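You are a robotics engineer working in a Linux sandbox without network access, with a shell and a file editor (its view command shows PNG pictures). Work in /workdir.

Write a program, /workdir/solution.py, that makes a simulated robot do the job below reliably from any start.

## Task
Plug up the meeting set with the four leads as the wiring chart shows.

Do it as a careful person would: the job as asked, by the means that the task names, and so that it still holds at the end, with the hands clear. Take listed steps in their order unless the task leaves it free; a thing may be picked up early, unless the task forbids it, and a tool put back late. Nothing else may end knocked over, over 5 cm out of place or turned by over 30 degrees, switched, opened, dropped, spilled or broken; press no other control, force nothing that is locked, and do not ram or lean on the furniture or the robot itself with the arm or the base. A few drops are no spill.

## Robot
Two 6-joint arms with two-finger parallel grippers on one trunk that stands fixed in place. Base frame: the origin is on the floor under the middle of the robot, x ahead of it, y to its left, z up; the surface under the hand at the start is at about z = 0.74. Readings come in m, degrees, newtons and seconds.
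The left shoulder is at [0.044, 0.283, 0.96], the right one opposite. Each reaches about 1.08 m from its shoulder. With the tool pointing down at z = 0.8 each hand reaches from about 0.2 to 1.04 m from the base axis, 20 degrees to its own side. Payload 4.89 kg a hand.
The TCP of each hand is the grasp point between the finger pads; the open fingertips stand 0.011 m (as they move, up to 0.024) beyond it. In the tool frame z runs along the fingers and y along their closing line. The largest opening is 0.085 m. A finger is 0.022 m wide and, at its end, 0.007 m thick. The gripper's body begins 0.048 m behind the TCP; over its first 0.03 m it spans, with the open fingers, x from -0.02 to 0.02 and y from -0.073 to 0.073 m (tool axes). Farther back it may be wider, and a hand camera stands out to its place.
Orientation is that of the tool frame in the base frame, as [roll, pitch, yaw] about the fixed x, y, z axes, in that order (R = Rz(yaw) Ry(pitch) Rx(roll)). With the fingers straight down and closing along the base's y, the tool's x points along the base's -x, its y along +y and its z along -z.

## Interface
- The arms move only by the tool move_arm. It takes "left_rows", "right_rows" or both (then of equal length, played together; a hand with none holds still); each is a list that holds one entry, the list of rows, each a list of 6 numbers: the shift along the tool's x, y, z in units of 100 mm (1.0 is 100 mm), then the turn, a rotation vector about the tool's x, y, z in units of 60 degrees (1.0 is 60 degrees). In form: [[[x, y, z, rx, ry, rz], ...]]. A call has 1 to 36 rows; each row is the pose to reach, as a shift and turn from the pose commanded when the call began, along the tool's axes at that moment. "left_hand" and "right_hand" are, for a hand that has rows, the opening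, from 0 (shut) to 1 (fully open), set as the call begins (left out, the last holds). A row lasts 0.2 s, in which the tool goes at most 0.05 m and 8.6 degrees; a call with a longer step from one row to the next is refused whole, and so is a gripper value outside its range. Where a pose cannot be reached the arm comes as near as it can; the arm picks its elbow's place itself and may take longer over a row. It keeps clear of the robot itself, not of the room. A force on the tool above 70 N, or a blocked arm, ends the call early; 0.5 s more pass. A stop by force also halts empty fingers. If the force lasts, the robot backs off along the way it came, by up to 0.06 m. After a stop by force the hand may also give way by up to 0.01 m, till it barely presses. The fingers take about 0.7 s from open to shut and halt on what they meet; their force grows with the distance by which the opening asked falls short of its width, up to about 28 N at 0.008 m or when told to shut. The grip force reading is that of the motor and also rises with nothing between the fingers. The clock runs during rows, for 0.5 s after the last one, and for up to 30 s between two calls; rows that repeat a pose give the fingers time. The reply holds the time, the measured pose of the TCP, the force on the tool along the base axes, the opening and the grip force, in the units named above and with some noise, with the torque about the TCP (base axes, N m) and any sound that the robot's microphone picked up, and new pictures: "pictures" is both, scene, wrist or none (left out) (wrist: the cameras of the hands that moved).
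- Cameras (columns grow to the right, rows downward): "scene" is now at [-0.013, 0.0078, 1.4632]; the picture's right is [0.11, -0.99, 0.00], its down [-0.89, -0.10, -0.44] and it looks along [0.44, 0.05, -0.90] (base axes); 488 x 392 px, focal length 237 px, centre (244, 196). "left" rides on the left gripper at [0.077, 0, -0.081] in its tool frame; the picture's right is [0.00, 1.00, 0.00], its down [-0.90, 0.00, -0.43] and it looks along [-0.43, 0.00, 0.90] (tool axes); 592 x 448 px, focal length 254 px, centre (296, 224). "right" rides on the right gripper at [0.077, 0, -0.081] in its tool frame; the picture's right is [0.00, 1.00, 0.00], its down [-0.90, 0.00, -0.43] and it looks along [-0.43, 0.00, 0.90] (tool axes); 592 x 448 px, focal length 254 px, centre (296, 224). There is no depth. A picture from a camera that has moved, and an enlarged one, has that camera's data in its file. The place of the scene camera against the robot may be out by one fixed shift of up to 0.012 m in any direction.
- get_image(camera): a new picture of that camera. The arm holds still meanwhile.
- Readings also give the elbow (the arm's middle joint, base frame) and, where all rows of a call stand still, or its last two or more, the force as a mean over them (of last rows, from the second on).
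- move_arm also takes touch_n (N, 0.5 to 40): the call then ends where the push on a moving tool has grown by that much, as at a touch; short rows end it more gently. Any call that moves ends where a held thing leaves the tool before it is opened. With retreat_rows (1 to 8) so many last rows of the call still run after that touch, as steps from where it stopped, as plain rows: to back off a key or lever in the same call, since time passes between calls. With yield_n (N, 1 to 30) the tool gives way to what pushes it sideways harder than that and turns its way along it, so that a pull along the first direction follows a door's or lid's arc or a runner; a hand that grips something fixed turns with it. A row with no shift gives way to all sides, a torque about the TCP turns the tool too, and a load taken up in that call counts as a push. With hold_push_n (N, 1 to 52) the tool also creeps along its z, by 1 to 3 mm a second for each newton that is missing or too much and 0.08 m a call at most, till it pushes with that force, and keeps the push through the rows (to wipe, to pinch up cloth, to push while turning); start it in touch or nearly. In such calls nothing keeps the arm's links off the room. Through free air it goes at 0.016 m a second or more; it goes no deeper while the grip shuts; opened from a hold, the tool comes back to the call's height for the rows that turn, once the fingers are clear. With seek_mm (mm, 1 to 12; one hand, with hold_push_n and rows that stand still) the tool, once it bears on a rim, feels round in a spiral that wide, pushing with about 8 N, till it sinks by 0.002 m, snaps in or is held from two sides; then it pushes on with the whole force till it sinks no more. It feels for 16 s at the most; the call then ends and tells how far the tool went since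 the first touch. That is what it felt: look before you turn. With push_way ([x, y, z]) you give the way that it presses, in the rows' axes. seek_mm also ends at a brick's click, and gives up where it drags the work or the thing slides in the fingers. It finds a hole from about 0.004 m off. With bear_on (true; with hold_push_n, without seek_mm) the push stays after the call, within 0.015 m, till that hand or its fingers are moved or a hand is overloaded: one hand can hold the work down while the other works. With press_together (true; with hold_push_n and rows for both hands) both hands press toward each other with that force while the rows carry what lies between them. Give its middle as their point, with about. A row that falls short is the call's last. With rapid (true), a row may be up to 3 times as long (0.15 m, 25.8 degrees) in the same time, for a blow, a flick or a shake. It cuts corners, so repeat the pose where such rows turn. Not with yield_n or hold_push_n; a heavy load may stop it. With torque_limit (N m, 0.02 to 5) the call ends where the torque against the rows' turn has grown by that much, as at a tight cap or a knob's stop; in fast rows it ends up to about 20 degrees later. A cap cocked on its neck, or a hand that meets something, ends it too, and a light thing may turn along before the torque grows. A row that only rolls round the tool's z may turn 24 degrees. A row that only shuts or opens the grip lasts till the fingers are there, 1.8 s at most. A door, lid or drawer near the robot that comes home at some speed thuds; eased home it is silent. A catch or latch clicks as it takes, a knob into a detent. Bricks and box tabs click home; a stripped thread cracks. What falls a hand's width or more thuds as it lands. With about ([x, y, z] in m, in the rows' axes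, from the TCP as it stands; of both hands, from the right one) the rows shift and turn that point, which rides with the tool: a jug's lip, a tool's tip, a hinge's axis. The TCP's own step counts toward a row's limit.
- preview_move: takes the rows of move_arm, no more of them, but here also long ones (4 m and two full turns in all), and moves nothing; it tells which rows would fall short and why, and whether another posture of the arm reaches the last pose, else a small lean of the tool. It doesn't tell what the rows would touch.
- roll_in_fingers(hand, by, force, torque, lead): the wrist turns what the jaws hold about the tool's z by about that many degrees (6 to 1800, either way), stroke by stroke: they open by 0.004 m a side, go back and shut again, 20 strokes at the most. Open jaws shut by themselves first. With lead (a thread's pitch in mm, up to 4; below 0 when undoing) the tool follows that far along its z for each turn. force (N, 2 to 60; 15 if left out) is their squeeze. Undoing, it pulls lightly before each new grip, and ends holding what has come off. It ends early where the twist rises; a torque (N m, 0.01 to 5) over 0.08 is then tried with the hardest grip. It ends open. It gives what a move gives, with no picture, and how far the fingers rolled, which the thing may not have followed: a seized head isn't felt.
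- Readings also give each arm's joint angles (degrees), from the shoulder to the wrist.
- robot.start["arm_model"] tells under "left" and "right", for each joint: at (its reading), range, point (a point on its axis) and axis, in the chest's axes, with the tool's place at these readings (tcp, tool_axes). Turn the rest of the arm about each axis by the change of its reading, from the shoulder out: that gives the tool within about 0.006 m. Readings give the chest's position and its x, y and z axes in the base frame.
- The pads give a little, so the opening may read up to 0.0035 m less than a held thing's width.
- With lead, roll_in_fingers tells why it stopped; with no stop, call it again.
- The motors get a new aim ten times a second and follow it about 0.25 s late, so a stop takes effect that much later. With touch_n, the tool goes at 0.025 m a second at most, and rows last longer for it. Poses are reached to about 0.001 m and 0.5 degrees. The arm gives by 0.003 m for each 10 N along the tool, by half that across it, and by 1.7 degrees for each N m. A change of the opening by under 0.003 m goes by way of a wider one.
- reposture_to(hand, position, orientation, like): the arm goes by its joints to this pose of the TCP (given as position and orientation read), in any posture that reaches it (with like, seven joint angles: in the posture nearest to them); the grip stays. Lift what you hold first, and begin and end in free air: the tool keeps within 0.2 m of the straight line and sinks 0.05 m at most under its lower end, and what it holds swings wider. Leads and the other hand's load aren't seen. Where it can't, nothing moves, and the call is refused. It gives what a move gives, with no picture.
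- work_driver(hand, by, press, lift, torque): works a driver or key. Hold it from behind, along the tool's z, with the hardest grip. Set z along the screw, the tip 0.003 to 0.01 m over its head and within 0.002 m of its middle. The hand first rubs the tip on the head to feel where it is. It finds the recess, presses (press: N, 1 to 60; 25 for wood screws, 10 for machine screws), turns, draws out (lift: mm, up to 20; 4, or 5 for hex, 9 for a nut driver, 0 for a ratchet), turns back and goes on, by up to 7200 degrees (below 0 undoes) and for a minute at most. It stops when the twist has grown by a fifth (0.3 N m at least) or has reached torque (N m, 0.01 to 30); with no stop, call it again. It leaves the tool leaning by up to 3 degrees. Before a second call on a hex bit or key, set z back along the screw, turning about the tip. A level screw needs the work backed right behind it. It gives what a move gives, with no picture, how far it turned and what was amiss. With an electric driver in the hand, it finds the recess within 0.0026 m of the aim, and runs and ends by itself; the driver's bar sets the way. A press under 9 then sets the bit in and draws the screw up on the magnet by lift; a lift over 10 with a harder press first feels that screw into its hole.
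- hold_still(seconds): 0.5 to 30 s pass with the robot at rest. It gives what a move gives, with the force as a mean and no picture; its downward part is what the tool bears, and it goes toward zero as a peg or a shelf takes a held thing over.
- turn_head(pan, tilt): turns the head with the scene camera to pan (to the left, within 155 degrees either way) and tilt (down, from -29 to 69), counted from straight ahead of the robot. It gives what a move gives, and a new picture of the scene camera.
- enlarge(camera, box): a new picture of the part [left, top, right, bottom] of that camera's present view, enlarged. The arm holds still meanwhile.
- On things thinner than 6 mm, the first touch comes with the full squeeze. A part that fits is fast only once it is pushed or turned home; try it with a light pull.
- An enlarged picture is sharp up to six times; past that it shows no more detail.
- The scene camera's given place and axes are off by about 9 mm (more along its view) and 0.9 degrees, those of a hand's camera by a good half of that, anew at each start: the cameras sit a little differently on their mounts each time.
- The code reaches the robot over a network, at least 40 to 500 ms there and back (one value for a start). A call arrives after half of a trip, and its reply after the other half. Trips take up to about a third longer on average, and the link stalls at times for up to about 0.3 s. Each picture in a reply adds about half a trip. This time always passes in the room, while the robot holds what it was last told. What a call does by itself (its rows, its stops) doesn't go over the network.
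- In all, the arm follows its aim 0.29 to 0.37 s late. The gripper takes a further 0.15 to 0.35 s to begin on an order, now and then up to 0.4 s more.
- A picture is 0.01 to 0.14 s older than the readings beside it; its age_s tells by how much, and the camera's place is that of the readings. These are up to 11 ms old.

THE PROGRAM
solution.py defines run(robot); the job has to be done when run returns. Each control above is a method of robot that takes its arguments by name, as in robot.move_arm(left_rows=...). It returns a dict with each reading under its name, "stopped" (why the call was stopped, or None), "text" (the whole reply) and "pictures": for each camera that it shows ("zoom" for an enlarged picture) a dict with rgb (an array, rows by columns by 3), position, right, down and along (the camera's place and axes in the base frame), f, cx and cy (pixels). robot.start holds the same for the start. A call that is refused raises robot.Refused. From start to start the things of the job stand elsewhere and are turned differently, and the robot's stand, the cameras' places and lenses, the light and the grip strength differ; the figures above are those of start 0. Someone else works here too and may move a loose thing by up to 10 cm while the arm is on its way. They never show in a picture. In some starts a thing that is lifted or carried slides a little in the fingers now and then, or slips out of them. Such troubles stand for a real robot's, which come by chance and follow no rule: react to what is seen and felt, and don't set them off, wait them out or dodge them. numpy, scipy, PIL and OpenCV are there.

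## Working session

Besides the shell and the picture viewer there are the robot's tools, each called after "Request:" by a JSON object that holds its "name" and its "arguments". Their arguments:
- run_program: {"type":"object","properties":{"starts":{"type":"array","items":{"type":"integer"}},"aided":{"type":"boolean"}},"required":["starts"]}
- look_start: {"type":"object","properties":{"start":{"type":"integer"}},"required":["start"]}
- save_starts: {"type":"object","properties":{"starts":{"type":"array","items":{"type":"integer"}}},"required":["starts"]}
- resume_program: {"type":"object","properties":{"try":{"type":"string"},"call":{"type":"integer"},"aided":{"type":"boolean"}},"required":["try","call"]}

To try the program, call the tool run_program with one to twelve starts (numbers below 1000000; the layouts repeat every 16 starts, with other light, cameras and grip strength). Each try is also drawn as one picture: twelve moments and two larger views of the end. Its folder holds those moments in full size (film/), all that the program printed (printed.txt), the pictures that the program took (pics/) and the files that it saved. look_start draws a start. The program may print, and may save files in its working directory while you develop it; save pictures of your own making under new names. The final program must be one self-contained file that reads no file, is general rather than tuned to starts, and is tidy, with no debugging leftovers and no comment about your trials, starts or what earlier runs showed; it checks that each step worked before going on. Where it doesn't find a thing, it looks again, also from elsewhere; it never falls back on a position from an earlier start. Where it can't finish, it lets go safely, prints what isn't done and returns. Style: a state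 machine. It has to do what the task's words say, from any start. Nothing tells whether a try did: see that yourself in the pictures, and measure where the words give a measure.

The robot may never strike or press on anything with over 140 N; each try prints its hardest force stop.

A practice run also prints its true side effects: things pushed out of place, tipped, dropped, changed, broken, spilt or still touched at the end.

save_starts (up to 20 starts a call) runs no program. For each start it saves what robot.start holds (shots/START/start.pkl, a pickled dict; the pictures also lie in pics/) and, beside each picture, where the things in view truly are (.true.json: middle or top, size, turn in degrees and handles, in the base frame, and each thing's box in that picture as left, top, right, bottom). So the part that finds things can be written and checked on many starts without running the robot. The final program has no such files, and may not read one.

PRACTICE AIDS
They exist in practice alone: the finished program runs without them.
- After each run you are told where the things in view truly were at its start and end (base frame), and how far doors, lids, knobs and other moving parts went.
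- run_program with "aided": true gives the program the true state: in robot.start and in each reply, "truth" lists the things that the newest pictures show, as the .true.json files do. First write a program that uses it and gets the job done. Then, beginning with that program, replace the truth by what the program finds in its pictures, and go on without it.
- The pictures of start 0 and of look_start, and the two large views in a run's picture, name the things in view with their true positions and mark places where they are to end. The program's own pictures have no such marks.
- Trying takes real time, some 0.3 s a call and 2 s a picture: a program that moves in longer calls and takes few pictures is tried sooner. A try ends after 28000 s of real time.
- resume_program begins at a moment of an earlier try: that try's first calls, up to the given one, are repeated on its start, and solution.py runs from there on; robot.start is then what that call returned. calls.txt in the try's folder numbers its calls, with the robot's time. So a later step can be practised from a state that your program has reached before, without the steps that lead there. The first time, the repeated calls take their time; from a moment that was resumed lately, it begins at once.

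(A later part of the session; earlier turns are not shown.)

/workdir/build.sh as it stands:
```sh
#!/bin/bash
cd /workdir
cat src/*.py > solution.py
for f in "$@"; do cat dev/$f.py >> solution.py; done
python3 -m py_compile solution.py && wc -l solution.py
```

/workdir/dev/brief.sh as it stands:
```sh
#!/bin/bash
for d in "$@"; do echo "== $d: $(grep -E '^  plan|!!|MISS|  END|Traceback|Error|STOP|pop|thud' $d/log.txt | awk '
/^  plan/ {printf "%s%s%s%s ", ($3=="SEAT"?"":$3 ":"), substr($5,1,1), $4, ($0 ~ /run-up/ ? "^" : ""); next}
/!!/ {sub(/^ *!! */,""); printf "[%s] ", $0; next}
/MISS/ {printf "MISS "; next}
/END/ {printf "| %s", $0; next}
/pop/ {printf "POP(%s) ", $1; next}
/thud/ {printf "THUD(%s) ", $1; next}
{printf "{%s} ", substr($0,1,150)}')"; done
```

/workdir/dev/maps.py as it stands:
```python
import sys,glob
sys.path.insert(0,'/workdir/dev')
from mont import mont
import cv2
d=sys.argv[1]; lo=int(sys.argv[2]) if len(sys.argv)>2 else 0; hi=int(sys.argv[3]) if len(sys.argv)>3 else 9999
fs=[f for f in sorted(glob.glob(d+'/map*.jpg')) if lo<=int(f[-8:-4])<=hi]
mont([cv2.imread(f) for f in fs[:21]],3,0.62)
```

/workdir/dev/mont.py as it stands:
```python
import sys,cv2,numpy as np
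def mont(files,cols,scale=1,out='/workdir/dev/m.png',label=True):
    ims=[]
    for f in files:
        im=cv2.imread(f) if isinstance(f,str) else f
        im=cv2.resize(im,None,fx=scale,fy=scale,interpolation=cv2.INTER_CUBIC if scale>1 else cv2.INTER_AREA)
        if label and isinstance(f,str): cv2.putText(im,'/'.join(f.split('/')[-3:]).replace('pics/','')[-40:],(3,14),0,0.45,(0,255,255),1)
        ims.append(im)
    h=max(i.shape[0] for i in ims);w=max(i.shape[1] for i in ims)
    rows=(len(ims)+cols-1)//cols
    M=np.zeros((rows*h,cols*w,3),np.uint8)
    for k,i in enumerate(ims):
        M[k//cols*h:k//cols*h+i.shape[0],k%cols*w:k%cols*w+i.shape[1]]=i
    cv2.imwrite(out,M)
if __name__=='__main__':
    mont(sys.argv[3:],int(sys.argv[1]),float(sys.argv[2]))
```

View /workdir/dev/m.png

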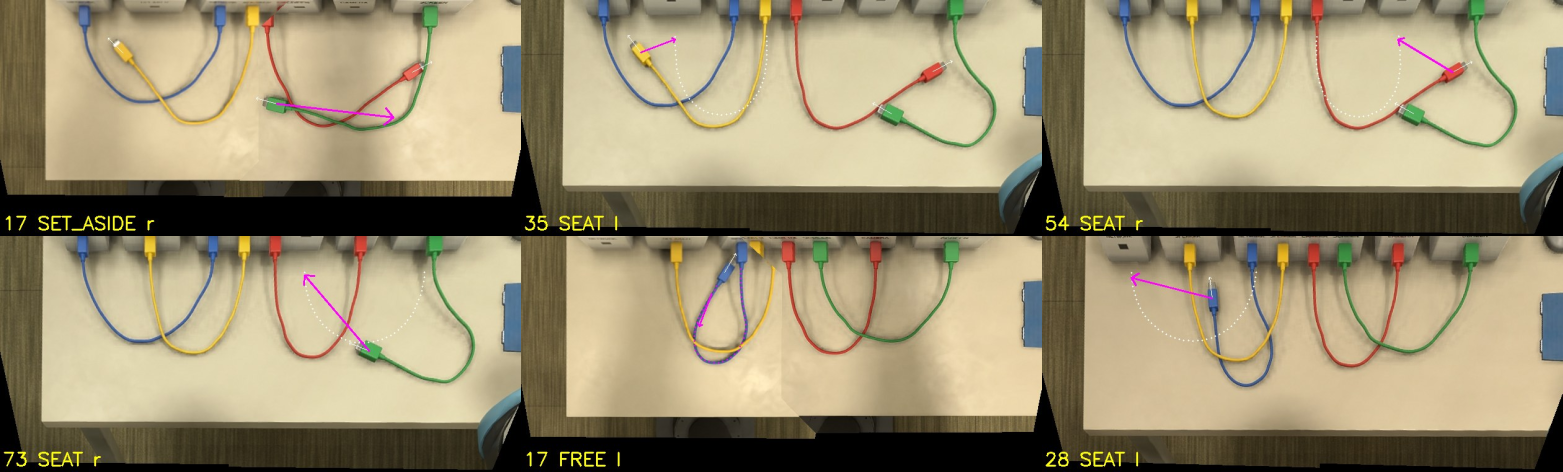

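```bash
cd /workdir && ./build.sh hook
```

```text
1721 solution.py
```

Request:
{"name": "run_program", "arguments": {"starts": [24,25,26,27,28,29,30,31], "aided": true}}

```text
start 24: the program ran to its end; ended at 699 s after 358 calls; force stops 0; side effects: none; picture: runs/027_start24/film.png
truly, at the start (base frame, m): blue lead middle [0.463, -0.183, 0.744]; blue plug middle [0.551, -0.121, 0.746], turned -76.0 degrees; blue plug middle [0.573, -0.208, 0.746], turned -76.0 degrees; yellow lead middle [0.426, 0.11, 0.743]; yellow plug middle [0.505, 0.188, 0.745], turned -69.0 degrees; yellow plug middle [0.537, 0.104, 0.745], turned -69.0 degrees; red lead middle [0.457, -0.289, 0.743]; red plug middle [0.568, -0.298, 0.745], turned -119.0 degrees; red plug middle [0.525, -0.377, 0.745], turned -119.0 degrees; green lead middle [0.371, -0.098, 0.743]; green plug middle [0.472, -0.053, 0.746], turned -90.0 degrees; green plug middle [0.473, -0.143, 0.746], turned -90.0 degrees; blue mailer left inner wall middle [0.493, -0.551, 0.741], turned to 0.0 degrees (shut 90.0, open 0.0); blue mailer left wall top middle [0.493, -0.585, 0.741], turned to 0.0 degrees (shut 90.0, open 0.0); grey travel mouse middle [0.66, -0.545, 0.751], turned -82.0 degrees; blue mailer left outer wall middle [0.493, -0.62, 0.741], turned to -0.0 degrees (shut 90.0, open 0.0)
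truly, at the end (base frame, m): blue lead middle [0.496, 0.051, 0.758]; blue plug middle [0.586, 0.15, 0.772], turned -89.0 degrees; blue plug middle [0.587, -0.053, 0.772], turned -90.0 degrees; yellow lead middle [0.488, -0.028, 0.757]; yellow plug middle [0.584, -0.101, 0.772], turned -90.0 degrees; red lead middle [0.487, -0.214, 0.757]; red plug middle [0.585, -0.149, 0.772], turned -90.0 degrees; red plug middle [0.585, -0.28, 0.772], turned -90.0 degrees; green lead middle [0.494, -0.295, 0.76]; green plug middle [0.585, -0.197, 0.772], turned -90.0 degrees; green plug middle [0.585, -0.393, 0.772], turned -90.0 degrees; blue mailer left front ear middle [0.404, -0.629, 0.741], turned to -0.0 degrees (shut 90.0, open 0.0); blue mailer front wall middle [0.403, -0.75, 0.741], turned to 0.0 degrees (shut 90.0, open 0.0); blue mailer right front ear middle [0.404, -0.871, 0.741], turned to -0.0 degrees (shut 90.0, open 0.0); blue mailer middle [0.493, -0.75, 0.741], turned -90.0 degrees; blue mailer left outer wall middle [0.493, -0.62, 0.741], turned to -0.0 degrees (shut 90.0, open 0.0)
truly, parts that move: blue mailer left inner wall turns from 90 (shut) to 0 (open) degrees: 0 at the start, 0 to 0 on the way, 0 at the end; blue mailer left wall top turns from 90 (shut) to 0 (open) degrees: 0 at the start, 0 to 0 on the way, 0 at the end; blue mailer left outer wall turns from 90 (shut) to 0 (open) degrees: -0 at the start, -0 to -0 on the way, -0 at the end; blue mailer front wall turns from 90 (shut) to 0 (open) degrees: 0 at the start, 0 to 0 on the way, 0 at the end; blue mailer left front ear turns from 90 (shut) to 0 (open) degrees: -0 at the start, -0 to -0 on the way, -0 at the end; blue mailer right front ear turns from 90 (shut) to 0 (open) degrees: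 -0 at the start, -0 to -0 on the way, -0 at the end; blue mailer left back ear turns from 90 (shut) to 0 (open) degrees: 0 at the start, 0 to 0 on the way, 0 at the end
All eight plugs are home.

start 25: the program ran to its end; ended at 1229 s after 514 calls; force stops 0; side effects: none; picture: runs/027_start25/film.png
truly, at the start (base frame, m): blue lead middle [0.333, -0.098, 0.744]; blue plug middle [0.443, -0.075, 0.747], turned -101.0 degrees; blue plug middle [0.424, -0.163, 0.746], turned -102.0 degrees; yellow lead middle [0.383, 0.19, 0.743]; yellow plug middle [0.492, 0.168, 0.745], turned -125.0 degrees; yellow plug middle [0.439, 0.095, 0.745], turned -125.0 degrees; red lead middle [0.387, -0.348, 0.743]; red plug middle [0.481, -0.289, 0.745], turned -82.0 degrees; red plug middle [0.494, -0.378, 0.745], turned -82.0 degrees; green lead middle [0.408, -0.069, 0.743]; green plug middle [0.493, 0.002, 0.746], turned -74.0 degrees; green plug middle [0.518, -0.084, 0.746], turned -74.0 degrees; grey travel mouse middle [0.61, -0.495, 0.751], turned -82.0 degrees; blue mailer left inner wall middle [0.443, -0.501, 0.741], turned to 0.0 degrees (shut 90.0, open 0.0); blue mailer left back ear middle [0.532, -0.579, 0.741], turned to 0.0 degrees (shut 90.0, open 0.0); blue mailer left lid wing middle [0.623, -0.59, 0.741], turned to 0.0 degrees (shut 90.0, open 0.0)
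truly, at the end (base frame, m): blue lead middle [0.45, 0.079, 0.761]; blue plug middle [0.536, 0.199, 0.772], turned -86.0 degrees; blue plug middle [0.536, -0.004, 0.772], turned -89.0 degrees; yellow lead middle [0.443, 0.036, 0.759]; yellow plug middle [0.534, 0.095, 0.772], turned -90.0 degrees; yellow plug middle [0.534, -0.051, 0.772], turned -90.0 degrees; red lead middle [0.437, -0.164, 0.757]; red plug middle [0.535, -0.099, 0.772], turned -90.0 degrees; red plug middle [0.534, -0.23, 0.772], turned -90.0 degrees; green lead middle [0.444, -0.238, 0.759]; green plug middle [0.534, -0.147, 0.772], turned -90.0 degrees; green plug middle [0.534, -0.343, 0.772], turned -91.0 degrees; blue mailer front wall middle [0.352, -0.7, 0.741], turned to 0.0 degrees (shut 90.0, open 0.0); blue mailer left front ear middle [0.353, -0.579, 0.741], turned to -0.0 degrees (shut 90.0, open 0.0); blue mailer right front ear middle [0.353, -0.821, 0.741], turned to -0.0 degrees (shut 90.0, open 0.0); blue mailer middle [0.443, -0.7, 0.741], turned -90.0 degrees
truly, parts that move: blue mailer left inner wall turns from 90 (shut) to 0 (open) degrees: 0 at the start, 0 to 0 on the way, 0 at the end; blue mailer left back ear turns from 90 (shut) to 0 (open) degrees: 0 at the start, 0 to 0 on the way, 0 at the end; blue mailer left lid wing turns from 90 (shut) to 0 (open) degrees: 0 at the start, 0 to 0 on the way, 0 at the end; blue mailer front wall turns from 90 (shut) to 0 (open) degrees: 0 at the start, 0 to 0 on the way, 0 at the end; blue mailer left front ear turns from 90 (shut) to 0 (open) degrees: -0 at the start, -0 to -0 on the way, -0 at the end; blue mailer left outer wall turns from 90 (shut) to 0 (open) degrees: -0 at the start, -0 to -0 on the way, -0 at the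 end; blue mailer right front ear turns from 90 (shut) to 0 (open) degrees: -0 at the start, -0 to -0 on the way, -0 at the end; blue mailer left wall top turns from 90 (shut) to 0 (open) degrees: 0 at the start, 0 to 0 on the way, 0 at the end
All eight plugs are home.

start 26: the program ran to its end; ended at 454 s after 214 calls; force stops 0; side effects: none; picture: runs/027_start26/film.png
truly, at the start (base frame, m): blue lead middle [0.453, -0.032, 0.743]; blue plug middle [0.553, 0.019, 0.746], turned -86.0 degrees; blue plug middle [0.559, -0.07, 0.746], turned -86.0 degrees; yellow lead middle [0.377, 0.062, 0.743]; yellow plug middle [0.449, 0.146, 0.745], turned -64.0 degrees; yellow plug middle [0.488, 0.065, 0.745], turned -64.0 degrees; red lead middle [0.322, -0.215, 0.741]; red plug middle [0.433, -0.209, 0.745], turned -111.0 degrees; red plug middle [0.401, -0.293, 0.745], turned -111.0 degrees; green lead middle [0.469, -0.267, 0.748]; green plug middle [0.529, -0.173, 0.746], turned -59.0 degrees; green plug middle [0.575, -0.25, 0.746], turned -59.0 degrees; grey travel mouse middle [0.66, -0.545, 0.751], turned -82.0 degrees; blue mailer left back ear middle [0.582, -0.629, 0.741], turned to 0.0 degrees (shut 90.0, open 0.0); blue mailer left lid wing middle [0.673, -0.64, 0.741], turned to 0.0 degrees (shut 90.0, open 0.0); blue mailer left inner wall middle [0.493, -0.551, 0.741], turned to 0.0 degrees (shut 90.0, open 0.0)
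truly, at the end (base frame, m): blue lead middle [0.496, 0.048, 0.756]; blue plug middle [0.586, 0.15, 0.772], turned -90.0 degrees; blue plug middle [0.587, -0.053, 0.772], turned -90.0 degrees; yellow lead middle [0.488, -0.028, 0.757]; yellow plug middle [0.584, 0.045, 0.772], turned -90.0 degrees; yellow plug middle [0.584, -0.101, 0.772], turned -90.0 degrees; red lead middle [0.486, -0.215, 0.759]; red plug middle [0.584, -0.149, 0.772], turned -90.0 degrees; red plug middle [0.584, -0.28, 0.772], turned -90.0 degrees; green lead middle [0.494, -0.297, 0.757]; green plug middle [0.584, -0.197, 0.772], turned -90.0 degrees; green plug middle [0.584, -0.393, 0.772], turned -91.0 degrees; blue mailer front wall middle [0.402, -0.75, 0.741], turned to 0.0 degrees (shut 90.0, open 0.0); blue mailer left front ear middle [0.403, -0.629, 0.741], turned to -0.0 degrees (shut 90.0, open 0.0); blue mailer right front ear middle [0.403, -0.871, 0.741], turned to -0.0 degrees (shut 90.0, open 0.0); blue mailer middle [0.493, -0.75, 0.741], turned -90.0 degrees
truly, parts that move: blue mailer left back ear turns from 90 (shut) to 0 (open) degrees: 0 at the start, 0 to 0 on the way, 0 at the end; blue mailer left lid wing turns from 90 (shut) to 0 (open) degrees: 0 at the start, 0 to 0 on the way, 0 at the end; blue mailer left inner wall turns from 90 (shut) to 0 (open) degrees: 0 at the start, 0 to 0 on the way, 0 at the end; blue mailer left front ear turns from 90 (shut) to 0 (open) degrees: -0 at the start, -0 to -0 on the way, -0 at the end; blue mailer left outer wall turns from 90 (shut) to 0 (open) degrees: -0 at the start, -0 to -0 on the way, -0 at the end; blue mailer left wall top turns from 90 (shut) to 0 (open) degrees: 0 at the start, 0 to 0 on the way, 0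 at the end; blue mailer front wall turns from 90 (shut) to 0 (open) degrees: 0 at the start, 0 to 0 on the way, 0 at the end; blue mailer right front ear turns from 90 (shut) to 0 (open) degrees: -0 at the start, -0 to -0 on the way, -0 at the end
All eight plugs are home.

start 27: the program ran to its end; ended at 498 s after 238 calls; force stops 0; side effects: none; picture: runs/027_start27/film.png
truly, at the start (base frame, m): blue lead middle [0.35, -0.011, 0.743]; blue plug middle [0.451, 0.038, 0.746], turned -87.0 degrees; blue plug middle [0.456, -0.051, 0.746], turned -88.0 degrees; yellow lead middle [0.319, 0.139, 0.743]; yellow plug middle [0.416, 0.191, 0.745], turned -86.0 degrees; yellow plug middle [0.423, 0.101, 0.745], turned -86.0 degrees; red lead middle [0.315, -0.158, 0.743]; red plug middle [0.426, -0.163, 0.745], turned -116.0 degrees; red plug middle [0.385, -0.243, 0.745], turned -116.0 degrees; green lead middle [0.287, -0.034, 0.744]; green plug middle [0.392, -0.002, 0.746], turned -99.0 degrees; green plug middle [0.382, -0.094, 0.746], turned -97.0 degrees; wiring chart middle [0.789, -0.122, 0.873], turned -91.0 degrees; grey travel mouse middle [0.56, -0.495, 0.751], turned -82.0 degrees; blue mailer left inner wall middle [0.393, -0.501, 0.741], turned to 0.0 degrees (shut 90.0, open 0.0); blue mailer left lid wing middle [0.573, -0.589, 0.741], turned to 0.0 degrees (shut 90.0, open 0.0)
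truly, at the end (base frame, m): blue lead middle [0.396, 0.091, 0.761]; blue plug middle [0.486, 0.2, 0.772], turned -90.0 degrees; blue plug middle [0.487, -0.003, 0.772], turned -90.0 degrees; yellow lead middle [0.396, 0.046, 0.759]; yellow plug middle [0.484, 0.095, 0.772], turned -90.0 degrees; yellow plug middle [0.484, -0.051, 0.772], turned -90.0 degrees; red lead middle [0.387, -0.164, 0.757]; red plug middle [0.485, -0.099, 0.772], turned -90.0 degrees; red plug middle [0.485, -0.23, 0.772], turned -90.0 degrees; green lead middle [0.394, -0.245, 0.76]; green plug middle [0.484, -0.147, 0.772], turned -90.0 degrees; green plug middle [0.485, -0.342, 0.772], turned -90.0 degrees; blue mailer front wall middle [0.303, -0.7, 0.741], turned to 0.0 degrees (shut 90.0, open 0.0); blue mailer middle [0.393, -0.7, 0.741], turned -90.0 degrees; blue mailer left front ear middle [0.304, -0.579, 0.741], turned to -0.0 degrees (shut 90.0, open 0.0); blue mailer right front ear middle [0.304, -0.821, 0.741], turned to -0.0 degrees (shut 90.0, open 0.0)
truly, parts that move: blue mailer left inner wall turns from 90 (shut) to 0 (open) degrees: 0 at the start, 0 to 0 on the way, 0 at the end; blue mailer left lid wing turns from 90 (shut) to 0 (open) degrees: 0 at the start, 0 to 0 on the way, 0 at the end; blue mailer front wall turns from 90 (shut) to 0 (open) degrees: 0 at the start, 0 to 0 on the way, 0 at the end; blue mailer left front ear turns from 90 (shut) to 0 (open) degrees: -0 at the start, -0 to -0 on the way, -0 at the end; blue mailer left outer wall turns from 90 (shut) to 0 (open) degrees: -0 at the start, -0 to -0 on the way, -0 at the end; blue mailer left wall top turns from 90 (shut) to 0 (open) degrees: 0 at the start, 0 to 0 on the way, 0 at the end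; blue mailer back wall turns from 90 (shut) to 0 (open) degrees: -0 at the start, -0 to -0 on the way, -0 at the end; blue mailer left back ear turns from 90 (shut) to 0 (open) degrees: 0 at the start, 0 to 0 on the way, 0 at the end
All eight plugs are home.

start 28: the program ran to its end; ended at 535 s after 256 calls; force stops 0; side effects: none; picture: runs/027_start28/film.png
truly, at the start (base frame, m): blue lead middle [0.35, 0.017, 0.743]; blue plug middle [0.457, 0.052, 0.746], turned -95.0 degrees; blue plug middle [0.448, -0.038, 0.746], turned -95.0 degrees; yellow lead middle [0.228, 0.083, 0.742]; yellow plug middle [0.337, 0.105, 0.745], turned -103.0 degrees; yellow plug middle [0.316, 0.016, 0.746], turned -102.0 degrees; red lead middle [0.362, -0.263, 0.743]; red plug middle [0.47, -0.288, 0.745], turned -125.0 degrees; red plug middle [0.415, -0.36, 0.745], turned -127.0 degrees; green lead middle [0.359, -0.191, 0.745]; green plug middle [0.415, -0.097, 0.746], turned -56.0 degrees; green plug middle [0.469, -0.171, 0.746], turned -57.0 degrees; grey travel mouse middle [0.56, -0.495, 0.751], turned -82.0 degrees; blue mailer left inner wall middle [0.393, -0.501, 0.741], turned to 0.0 degrees (shut 90.0, open 0.0); blue mailer left wall top middle [0.393, -0.535, 0.741], turned to 0.0 degrees (shut 90.0, open 0.0); blue mailer left back ear middle [0.482, -0.579, 0.741], turned to 0.0 degrees (shut 90.0, open 0.0)
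truly, at the end (base frame, m): blue lead middle [0.395, 0.098, 0.76]; blue plug middle [0.486, 0.2, 0.772], turned -90.0 degrees; blue plug middle [0.486, -0.003, 0.772], turned -90.0 degrees; yellow lead middle [0.388, 0.022, 0.757]; yellow plug middle [0.484, 0.095, 0.772], turned -90.0 degrees; yellow plug middle [0.484, -0.051, 0.772], turned -90.0 degrees; red lead middle [0.393, -0.178, 0.756]; red plug middle [0.484, -0.099, 0.772], turned -90.0 degrees; red plug middle [0.485, -0.23, 0.772], turned -90.0 degrees; green lead middle [0.4, -0.23, 0.756]; green plug middle [0.484, -0.147, 0.772], turned -90.0 degrees; green plug middle [0.484, -0.343, 0.772], turned -91.0 degrees; blue mailer front wall middle [0.303, -0.7, 0.741], turned to 0.0 degrees (shut 90.0, open 0.0); blue mailer middle [0.393, -0.7, 0.741], turned -90.0 degrees; blue mailer left front ear middle [0.304, -0.579, 0.741], turned to -0.0 degrees (shut 90.0, open 0.0); blue mailer right front ear middle [0.304, -0.821, 0.741], turned to -0.0 degrees (shut 90.0, open 0.0)
truly, parts that move: blue mailer left inner wall turns from 90 (shut) to 0 (open) degrees: 0 at the start, 0 to 0 on the way, 0 at the end; blue mailer left wall top turns from 90 (shut) to 0 (open) degrees: 0 at the start, 0 to 0 on the way, 0 at the end; blue mailer left back ear turns from 90 (shut) to 0 (open) degrees: 0 at the start, 0 to 0 on the way, 0 at the end; blue mailer front wall turns from 90 (shut) to 0 (open) degrees: 0 at the start, 0 to 0 on the way, 0 at the end; blue mailer left front ear turns from 90 (shut) to 0 (open) degrees: -0 at the start, -0 to -0 on the way, -0 at the end; blue mailer right front ear turns from 90 (shut) to 0 (open) degrees: -0 at the start, -0 to -0 on the way, -0 at the end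; blue mailer left outer wall turns from 90 (shut) to 0 (open) degrees: -0 at the start, -0 to -0 on the way, -0 at the end; blue mailer back wall turns from 90 (shut) to 0 (open) degrees: -0 at the start, -0 to -0 on the way, -0 at the end
All eight plugs are home.

start 29: the program ran to its end; ended at 407 s after 208 calls; force stops 0; side effects: none; picture: runs/027_start29/film.png
truly, at the start (base frame, m): blue lead middle [0.381, 0.052, 0.743]; blue plug middle [0.485, 0.095, 0.746], turned -91.0 degrees; blue plug middle [0.483, 0.005, 0.746], turned -91.0 degrees; yellow lead middle [0.369, 0.208, 0.743]; yellow plug middle [0.468, 0.258, 0.745], turned -87.0 degrees; yellow plug middle [0.472, 0.168, 0.745], turned -87.0 degrees; red lead middle [0.309, -0.21, 0.743]; red plug middle [0.421, -0.213, 0.746], turned -113.0 degrees; red plug middle [0.382, -0.293, 0.745], turned -115.0 degrees; green lead middle [0.417, -0.147, 0.743]; green plug middle [0.494, -0.068, 0.746], turned -68.0 degrees; green plug middle [0.529, -0.15, 0.746], turned -69.0 degrees; wiring chart middle [0.82, -0.096, 0.873], turned -92.0 degrees; grey travel mouse middle [0.61, -0.445, 0.751], turned -82.0 degrees; blue mailer left inner wall middle [0.443, -0.451, 0.741], turned to 0.0 degrees (shut 90.0, open 0.0)
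truly, at the end (base frame, m): blue lead middle [0.445, 0.147, 0.759]; blue plug middle [0.537, 0.25, 0.772], turned -90.0 degrees; blue plug middle [0.537, 0.047, 0.772], turned -90.0 degrees; yellow lead middle [0.438, 0.072, 0.756]; yellow plug middle [0.534, 0.145, 0.772], turned -90.0 degrees; yellow plug middle [0.534, -0.001, 0.772], turned -90.0 degrees; red lead middle [0.437, -0.114, 0.757]; red plug middle [0.534, -0.049, 0.772], turned -90.0 degrees; red plug middle [0.535, -0.18, 0.772], turned -90.0 degrees; green lead middle [0.444, -0.194, 0.756]; green plug middle [0.534, -0.097, 0.772], turned -90.0 degrees; green plug middle [0.534, -0.293, 0.772], turned -90.0 degrees; blue mailer front wall middle [0.352, -0.65, 0.741], turned to 0.0 degrees (shut 90.0, open 0.0); blue mailer right front ear middle [0.353, -0.771, 0.741], turned to -0.0 degrees (shut 90.0, open 0.0); blue mailer middle [0.443, -0.65, 0.741], turned -90.0 degrees; blue mailer left front ear middle [0.353, -0.529, 0.741], turned to -0.0 degrees (shut 90.0, open 0.0)
truly, parts that move: blue mailer left inner wall turns from 90 (shut) to 0 (open) degrees: 0 at the start, 0 to 0 on the way, 0 at the end; blue mailer front wall turns from 90 (shut) to 0 (open) degrees: 0 at the start, 0 to 0 on the way, 0 at the end; blue mailer left front ear turns from 90 (shut) to 0 (open) degrees: -0 at the start, -0 to -0 on the way, -0 at the end; blue mailer right outer wall turns from 90 (shut) to 0 (open) degrees: -0 at the start, -0 to -0 on the way, -0 at the end; blue mailer left outer wall turns from 90 (shut) to 0 (open) degrees: -0 at the start, -0 to -0 on the way, -0 at the end; blue mailer back wall turns from 90 (shut) to 0 (open) degrees: -0 at the start, -0 to -0 on the way, -0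 at the end; blue mailer left wall top turns from 90 (shut) to 0 (open) degrees: 0 at the start, 0 to 0 on the way, 0 at the end; blue mailer left back ear turns from 90 (shut) to 0 (open) degrees: 0 at the start, 0 to 0 on the way, 0 at the end
All eight plugs are home.

start 30: the program ran to its end; ended at 570 s after 285 calls; force stops 0; side effects: none; picture: runs/027_start30/film.png
truly, at the start (base frame, m): blue lead middle [0.403, 0.121, 0.744]; blue plug middle [0.508, 0.159, 0.746], turned -94.0 degrees; blue plug middle [0.503, 0.07, 0.746], turned -93.0 degrees; yellow lead middle [0.362, 0.169, 0.743]; yellow plug middle [0.468, 0.199, 0.745], turned -97.0 degrees; yellow plug middle [0.456, 0.11, 0.745], turned -99.0 degrees; red lead middle [0.403, -0.154, 0.743]; red plug middle [0.5, -0.09, 0.745], turned -89.0 degrees; red plug middle [0.502, -0.18, 0.745], turned -89.0 degrees; green lead middle [0.329, -0.042, 0.743]; green plug middle [0.433, -0.005, 0.746], turned -94.0 degrees; green plug middle [0.427, -0.094, 0.746], turned -94.0 degrees; grey travel mouse middle [0.61, -0.395, 0.751], turned -82.0 degrees; blue mailer left inner wall middle [0.443, -0.401, 0.741], turned to 0.0 degrees (shut 90.0, open 0.0); blue mailer left wall top middle [0.443, -0.435, 0.741], turned to 0.0 degrees (shut 90.0, open 0.0); wiring chart middle [0.802, 0.042, 0.873], turned -98.0 degrees
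truly, at the end (base frame, m): blue lead middle [0.445, 0.198, 0.76]; blue plug middle [0.537, 0.3, 0.772], turned -90.0 degrees; blue plug middle [0.536, 0.097, 0.772], turned -90.0 degrees; yellow lead middle [0.438, 0.122, 0.757]; yellow plug middle [0.534, 0.195, 0.772], turned -90.0 degrees; yellow plug middle [0.534, 0.049, 0.772], turned -90.0 degrees; red lead middle [0.445, -0.091, 0.758]; red plug middle [0.534, 0.001, 0.772], turned -90.0 degrees; red plug middle [0.534, -0.13, 0.772], turned -90.0 degrees; green lead middle [0.445, -0.136, 0.758]; green plug middle [0.534, -0.047, 0.772], turned -90.0 degrees; green plug middle [0.534, -0.243, 0.772], turned -91.0 degrees; blue mailer right front ear middle [0.353, -0.721, 0.741], turned to -0.0 degrees (shut 90.0, open 0.0); blue mailer front wall middle [0.352, -0.6, 0.741], turned to 0.0 degrees (shut 90.0, open 0.0); blue mailer right outer wall middle [0.443, -0.73, 0.741], turned to -0.0 degrees (shut 90.0, open 0.0); blue mailer right wall top middle [0.443, -0.765, 0.741], turned to 0.0 degrees (shut 90.0, open 0.0)
truly, parts that move: blue mailer left inner wall turns from 90 (shut) to 0 (open) degrees: 0 at the start, 0 to 0 on the way, 0 at the end; blue mailer left wall top turns from 90 (shut) to 0 (open) degrees: 0 at the start, 0 to 0 on the way, 0 at the end; blue mailer right front ear turns from 90 (shut) to 0 (open) degrees: -0 at the start, -0 to -0 on the way, -0 at the end; blue mailer front wall turns from 90 (shut) to 0 (open) degrees: 0 at the start, 0 to 0 on the way, 0 at the end; blue mailer right outer wall turns from 90 (shut) to 0 (open) degrees: -0 at the start, -0 to -0 on the way, -0 at the end; blue mailer right wall top turns from 90 (shut) to 0 (open) degrees: 0 at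 the start, 0 to 0 on the way, 0 at the end; blue mailer left front ear turns from 90 (shut) to 0 (open) degrees: -0 at the start, -0 to -0 on the way, -0 at the end; blue mailer back wall turns from 90 (shut) to 0 (open) degrees: -0 at the start, -0 to -0 on the way, -0 at the end
All eight plugs are home.

start 31: the program ran to its end; ended at 738 s after 361 calls; force stops 0; side effects: none; picture: runs/027_start31/film.png
truly, at the start (base frame, m): blue lead middle [0.35, -0.006, 0.743]; blue plug middle [0.453, 0.038, 0.746], turned -90.0 degrees; blue plug middle [0.452, -0.052, 0.746], turned -90.0 degrees; yellow lead middle [0.286, 0.175, 0.743]; yellow plug middle [0.395, 0.162, 0.745], turned -121.0 degrees; yellow plug middle [0.349, 0.084, 0.745], turned -121.0 degrees; red lead middle [0.271, -0.343, 0.743]; red plug middle [0.368, -0.29, 0.745], turned -86.0 degrees; red plug middle [0.375, -0.38, 0.745], turned -86.0 degrees; green lead middle [0.319, -0.147, 0.743]; green plug middle [0.429, -0.147, 0.746], turned -114.0 degrees; green plug middle [0.393, -0.23, 0.746], turned -114.0 degrees; grey travel mouse middle [0.56, -0.545, 0.751], turned -82.0 degrees; wiring chart middle [0.765, -0.064, 0.873], turned -97.0 degrees; blue mailer left lid wing middle [0.573, -0.639, 0.741], turned to 0.0 degrees (shut 90.0, open 0.0); blue mailer left back ear middle [0.482, -0.629, 0.741], turned to 0.0 degrees (shut 90.0, open 0.0)
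truly, at the end (base frame, m): blue lead middle [0.396, 0.048, 0.756]; blue plug middle [0.486, 0.15, 0.772], turned -90.0 degrees; blue plug middle [0.487, -0.053, 0.772], turned -90.0 degrees; yellow lead middle [0.388, -0.028, 0.757]; red lead middle [0.387, -0.217, 0.757]; red plug middle [0.485, -0.149, 0.772], turned -90.0 degrees; red plug middle [0.485, -0.28, 0.772], turned -90.0 degrees; green lead middle [0.394, -0.294, 0.761]; green plug middle [0.485, -0.197, 0.772], turned -90.0 degrees; green plug middle [0.485, -0.393, 0.772], turned -90.0 degrees; blue mailer front wall middle [0.303, -0.75, 0.741], turned to 0.0 degrees (shut 90.0, open 0.0); blue mailer left front ear middle [0.304, -0.629, 0.741], turned to -0.0 degrees (shut 90.0, open 0.0); blue mailer middle [0.393, -0.75, 0.741], turned -90.0 degrees; blue mailer left outer wall middle [0.393, -0.62, 0.741], turned to -0.0 degrees (shut 90.0, open 0.0); blue mailer left wall top middle [0.393, -0.585, 0.741], turned to 0.0 degrees (shut 90.0, open 0.0); blue mailer left inner wall middle [0.393, -0.551, 0.741], turned to 0.0 degrees (shut 90.0, open 0.0)
truly, parts that move: blue mailer left lid wing turns from 90 (shut) to 0 (open) degrees: 0 at the start, 0 to 0 on the way, 0 at the end; blue mailer left back ear turns from 90 (shut) to 0 (open) degrees: 0 at the start, 0 to 0 on the way, 0 at the end; blue mailer left outer wall turns from 90 (shut) to 0 (open) degrees: -0 at the start, -0 to -0 on the way, -0 at the end; blue mailer left wall top turns from 90 (shut) to 0 (open) degrees: 0 at the start, 0 to 0 on the way, 0 at the end; blue mailer left inner wall turns from 90 (shut) to 0 (open) degrees: 0 at the start, 0 to 0 on the way, 0 at the end; blue mailer front wall turns from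 90 (shut) to 0 (open) degrees: 0 at the start, 0 to 0 on the way, 0 at the end; blue mailer left front ear turns from 90 (shut) to 0 (open) degrees: -0 at the start, -0 to -0 on the way, -0 at the end
All eight plugs are home.
```

```bash
cd /workdir && ./dev/brief.sh runs/027_*
```

```text
== runs/027_start24: SET_ASIDE:r6 SET_ASIDE:y3 b0 b2 r4 r6 g7 [grasp something is under a finger] g5 [grasp something is under a finger] SET_ASIDE:y3 SET_ASIDE:y1 SET_ASIDE:y1 g7 [grasp something is under a finger] g5 [grasp something is under a finger] y1 y3 [grasp something is under a finger] FREE:g7 g7 g5 y3 |   END [0, 1, 2, 3, 4, 5, 6, 7] rounds 19 troubles 5 calls 358 t 699
== runs/027_start25: SET_ASIDE:b0 SET_ASIDE:g7 SET_ASIDE:b2 y3 b2 y1 r4 r6 b0 g5 [grasp something is under a finger] g5 [grasp something is under a finger] g7 [grasp something is under a finger] g7 [grasp something is under a finger] g7 [grasp something is under a finger] g7 [grasp something is under a finger] g7 [grasp something is under a finger] g5 [grasp something is under a finger] g7 [grasp something is under a finger] FREE:g7 g7 g5 [inspect another lead is in the fingers' way] g5 [inspect another lead is in the fingers' way] g5^ [inspect another lead is in the fingers' way] FREE:g5 g5 |   END [0, 1, 2, 3, 4, 5, 6, 7] rounds 25 troubles 12 calls 514 t 1228
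== runs/027_start26: SET_ASIDE:y3 b2 b0 SET_ASIDE:y1 g7 g5 r6 r4 y3 y1 |   END [0, 1, 2, 3, 4, 5, 6, 7] rounds 10 troubles 0 calls 214 t 454
== runs/027_start27: SET_ASIDE:r4 SET_ASIDE:y1 SET_ASIDE:r6 g7 g5 b0 b2 r4 r6^ y3^ y1 |   END [0, 1, 2, 3, 4, 5, 6, 7] rounds 11 troubles 0 calls 238 t 498
== runs/027_start28: SET_ASIDE:y1 SET_ASIDE:y3 g7 b0 b2 y3 y1^ g5 SET_ASIDE:r6 [survey the arm fell short] SET_ASIDE:r6 [survey the arm fell short] r4 r6^ |   END [0, 1, 2, 3, 4, 5, 6, 7] rounds 12 troubles 2 calls 256 t 535
== runs/027_start29: SET_ASIDE:r4 g7 g5 y3 y1 r6 r4 b0 b2 |   END [0, 1, 2, 3, 4, 5, 6, 7] rounds 9 troubles 0 calls 208 t 407
== runs/027_start30: SET_ASIDE:y3 SET_ASIDE:g5 b0 SET_ASIDE:b2 y3 b2 y1^ r4 g5 SET_ASIDE:r6 SET_ASIDE:r6 g7 FREE:r6 r6 |   END [0, 1, 2, 3, 4, 5, 6, 7] rounds 14 troubles 0 calls 285 t 570
== runs/027_start31: SET_ASIDE:g5 SET_ASIDE:b0 r4 r6 SET_ASIDE:g7^ POP(#108) [lay_down the arm fell short] r4 g5 g7 [inspect the plug cannot be taken as it lies] y3 y1 b2^ b0 g7 [inspect the plug cannot be taken as it lies] g7 [inspect the plug cannot be taken as it lies] FREE:g7 [pinch the fingers did not get the cable alone] g7 [align the plug has moved too far in the fingers] g7 |   END [0, 1, 2, 3, 4, 5, 6, 7] rounds 17 troubles 6 calls 361 t 738
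```

```bash
cd /workdir && python3 dev/maps.py runs/027_start24 && cp dev/m.png dev/m1.png && python3 dev/maps.py runs/027_start25 0 330; ls -l --time-style=full-iso runs/02[4-7]*/log.txt | cut -c30-
```

```text
1 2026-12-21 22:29:51.236572595 +0000 runs/024_start23/log.txt
5 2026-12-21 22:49:21.704612934 +0000 runs/025_start18/log.txt
4 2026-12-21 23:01:25.464637878 +0000 runs/026_start23/log.txt
2 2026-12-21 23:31:48.580700711 +0000 runs/027_start24/log.txt
3 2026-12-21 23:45:03.384728103 +0000 runs/027_start25/log.txt
4 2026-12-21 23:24:40.248685949 +0000 runs/027_start26/log.txt
6 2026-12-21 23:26:23.348689502 +0000 runs/027_start27/log.txt
0 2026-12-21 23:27:14.924691279 +0000 runs/027_start28/log.txt
2 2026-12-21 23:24:02.032684632 +0000 runs/027_start29/log.txt
4 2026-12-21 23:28:11.956693245 +0000 runs/027_start30/log.txt
8 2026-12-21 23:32:26.132702005 +0000 runs/027_start31/log.txt
```

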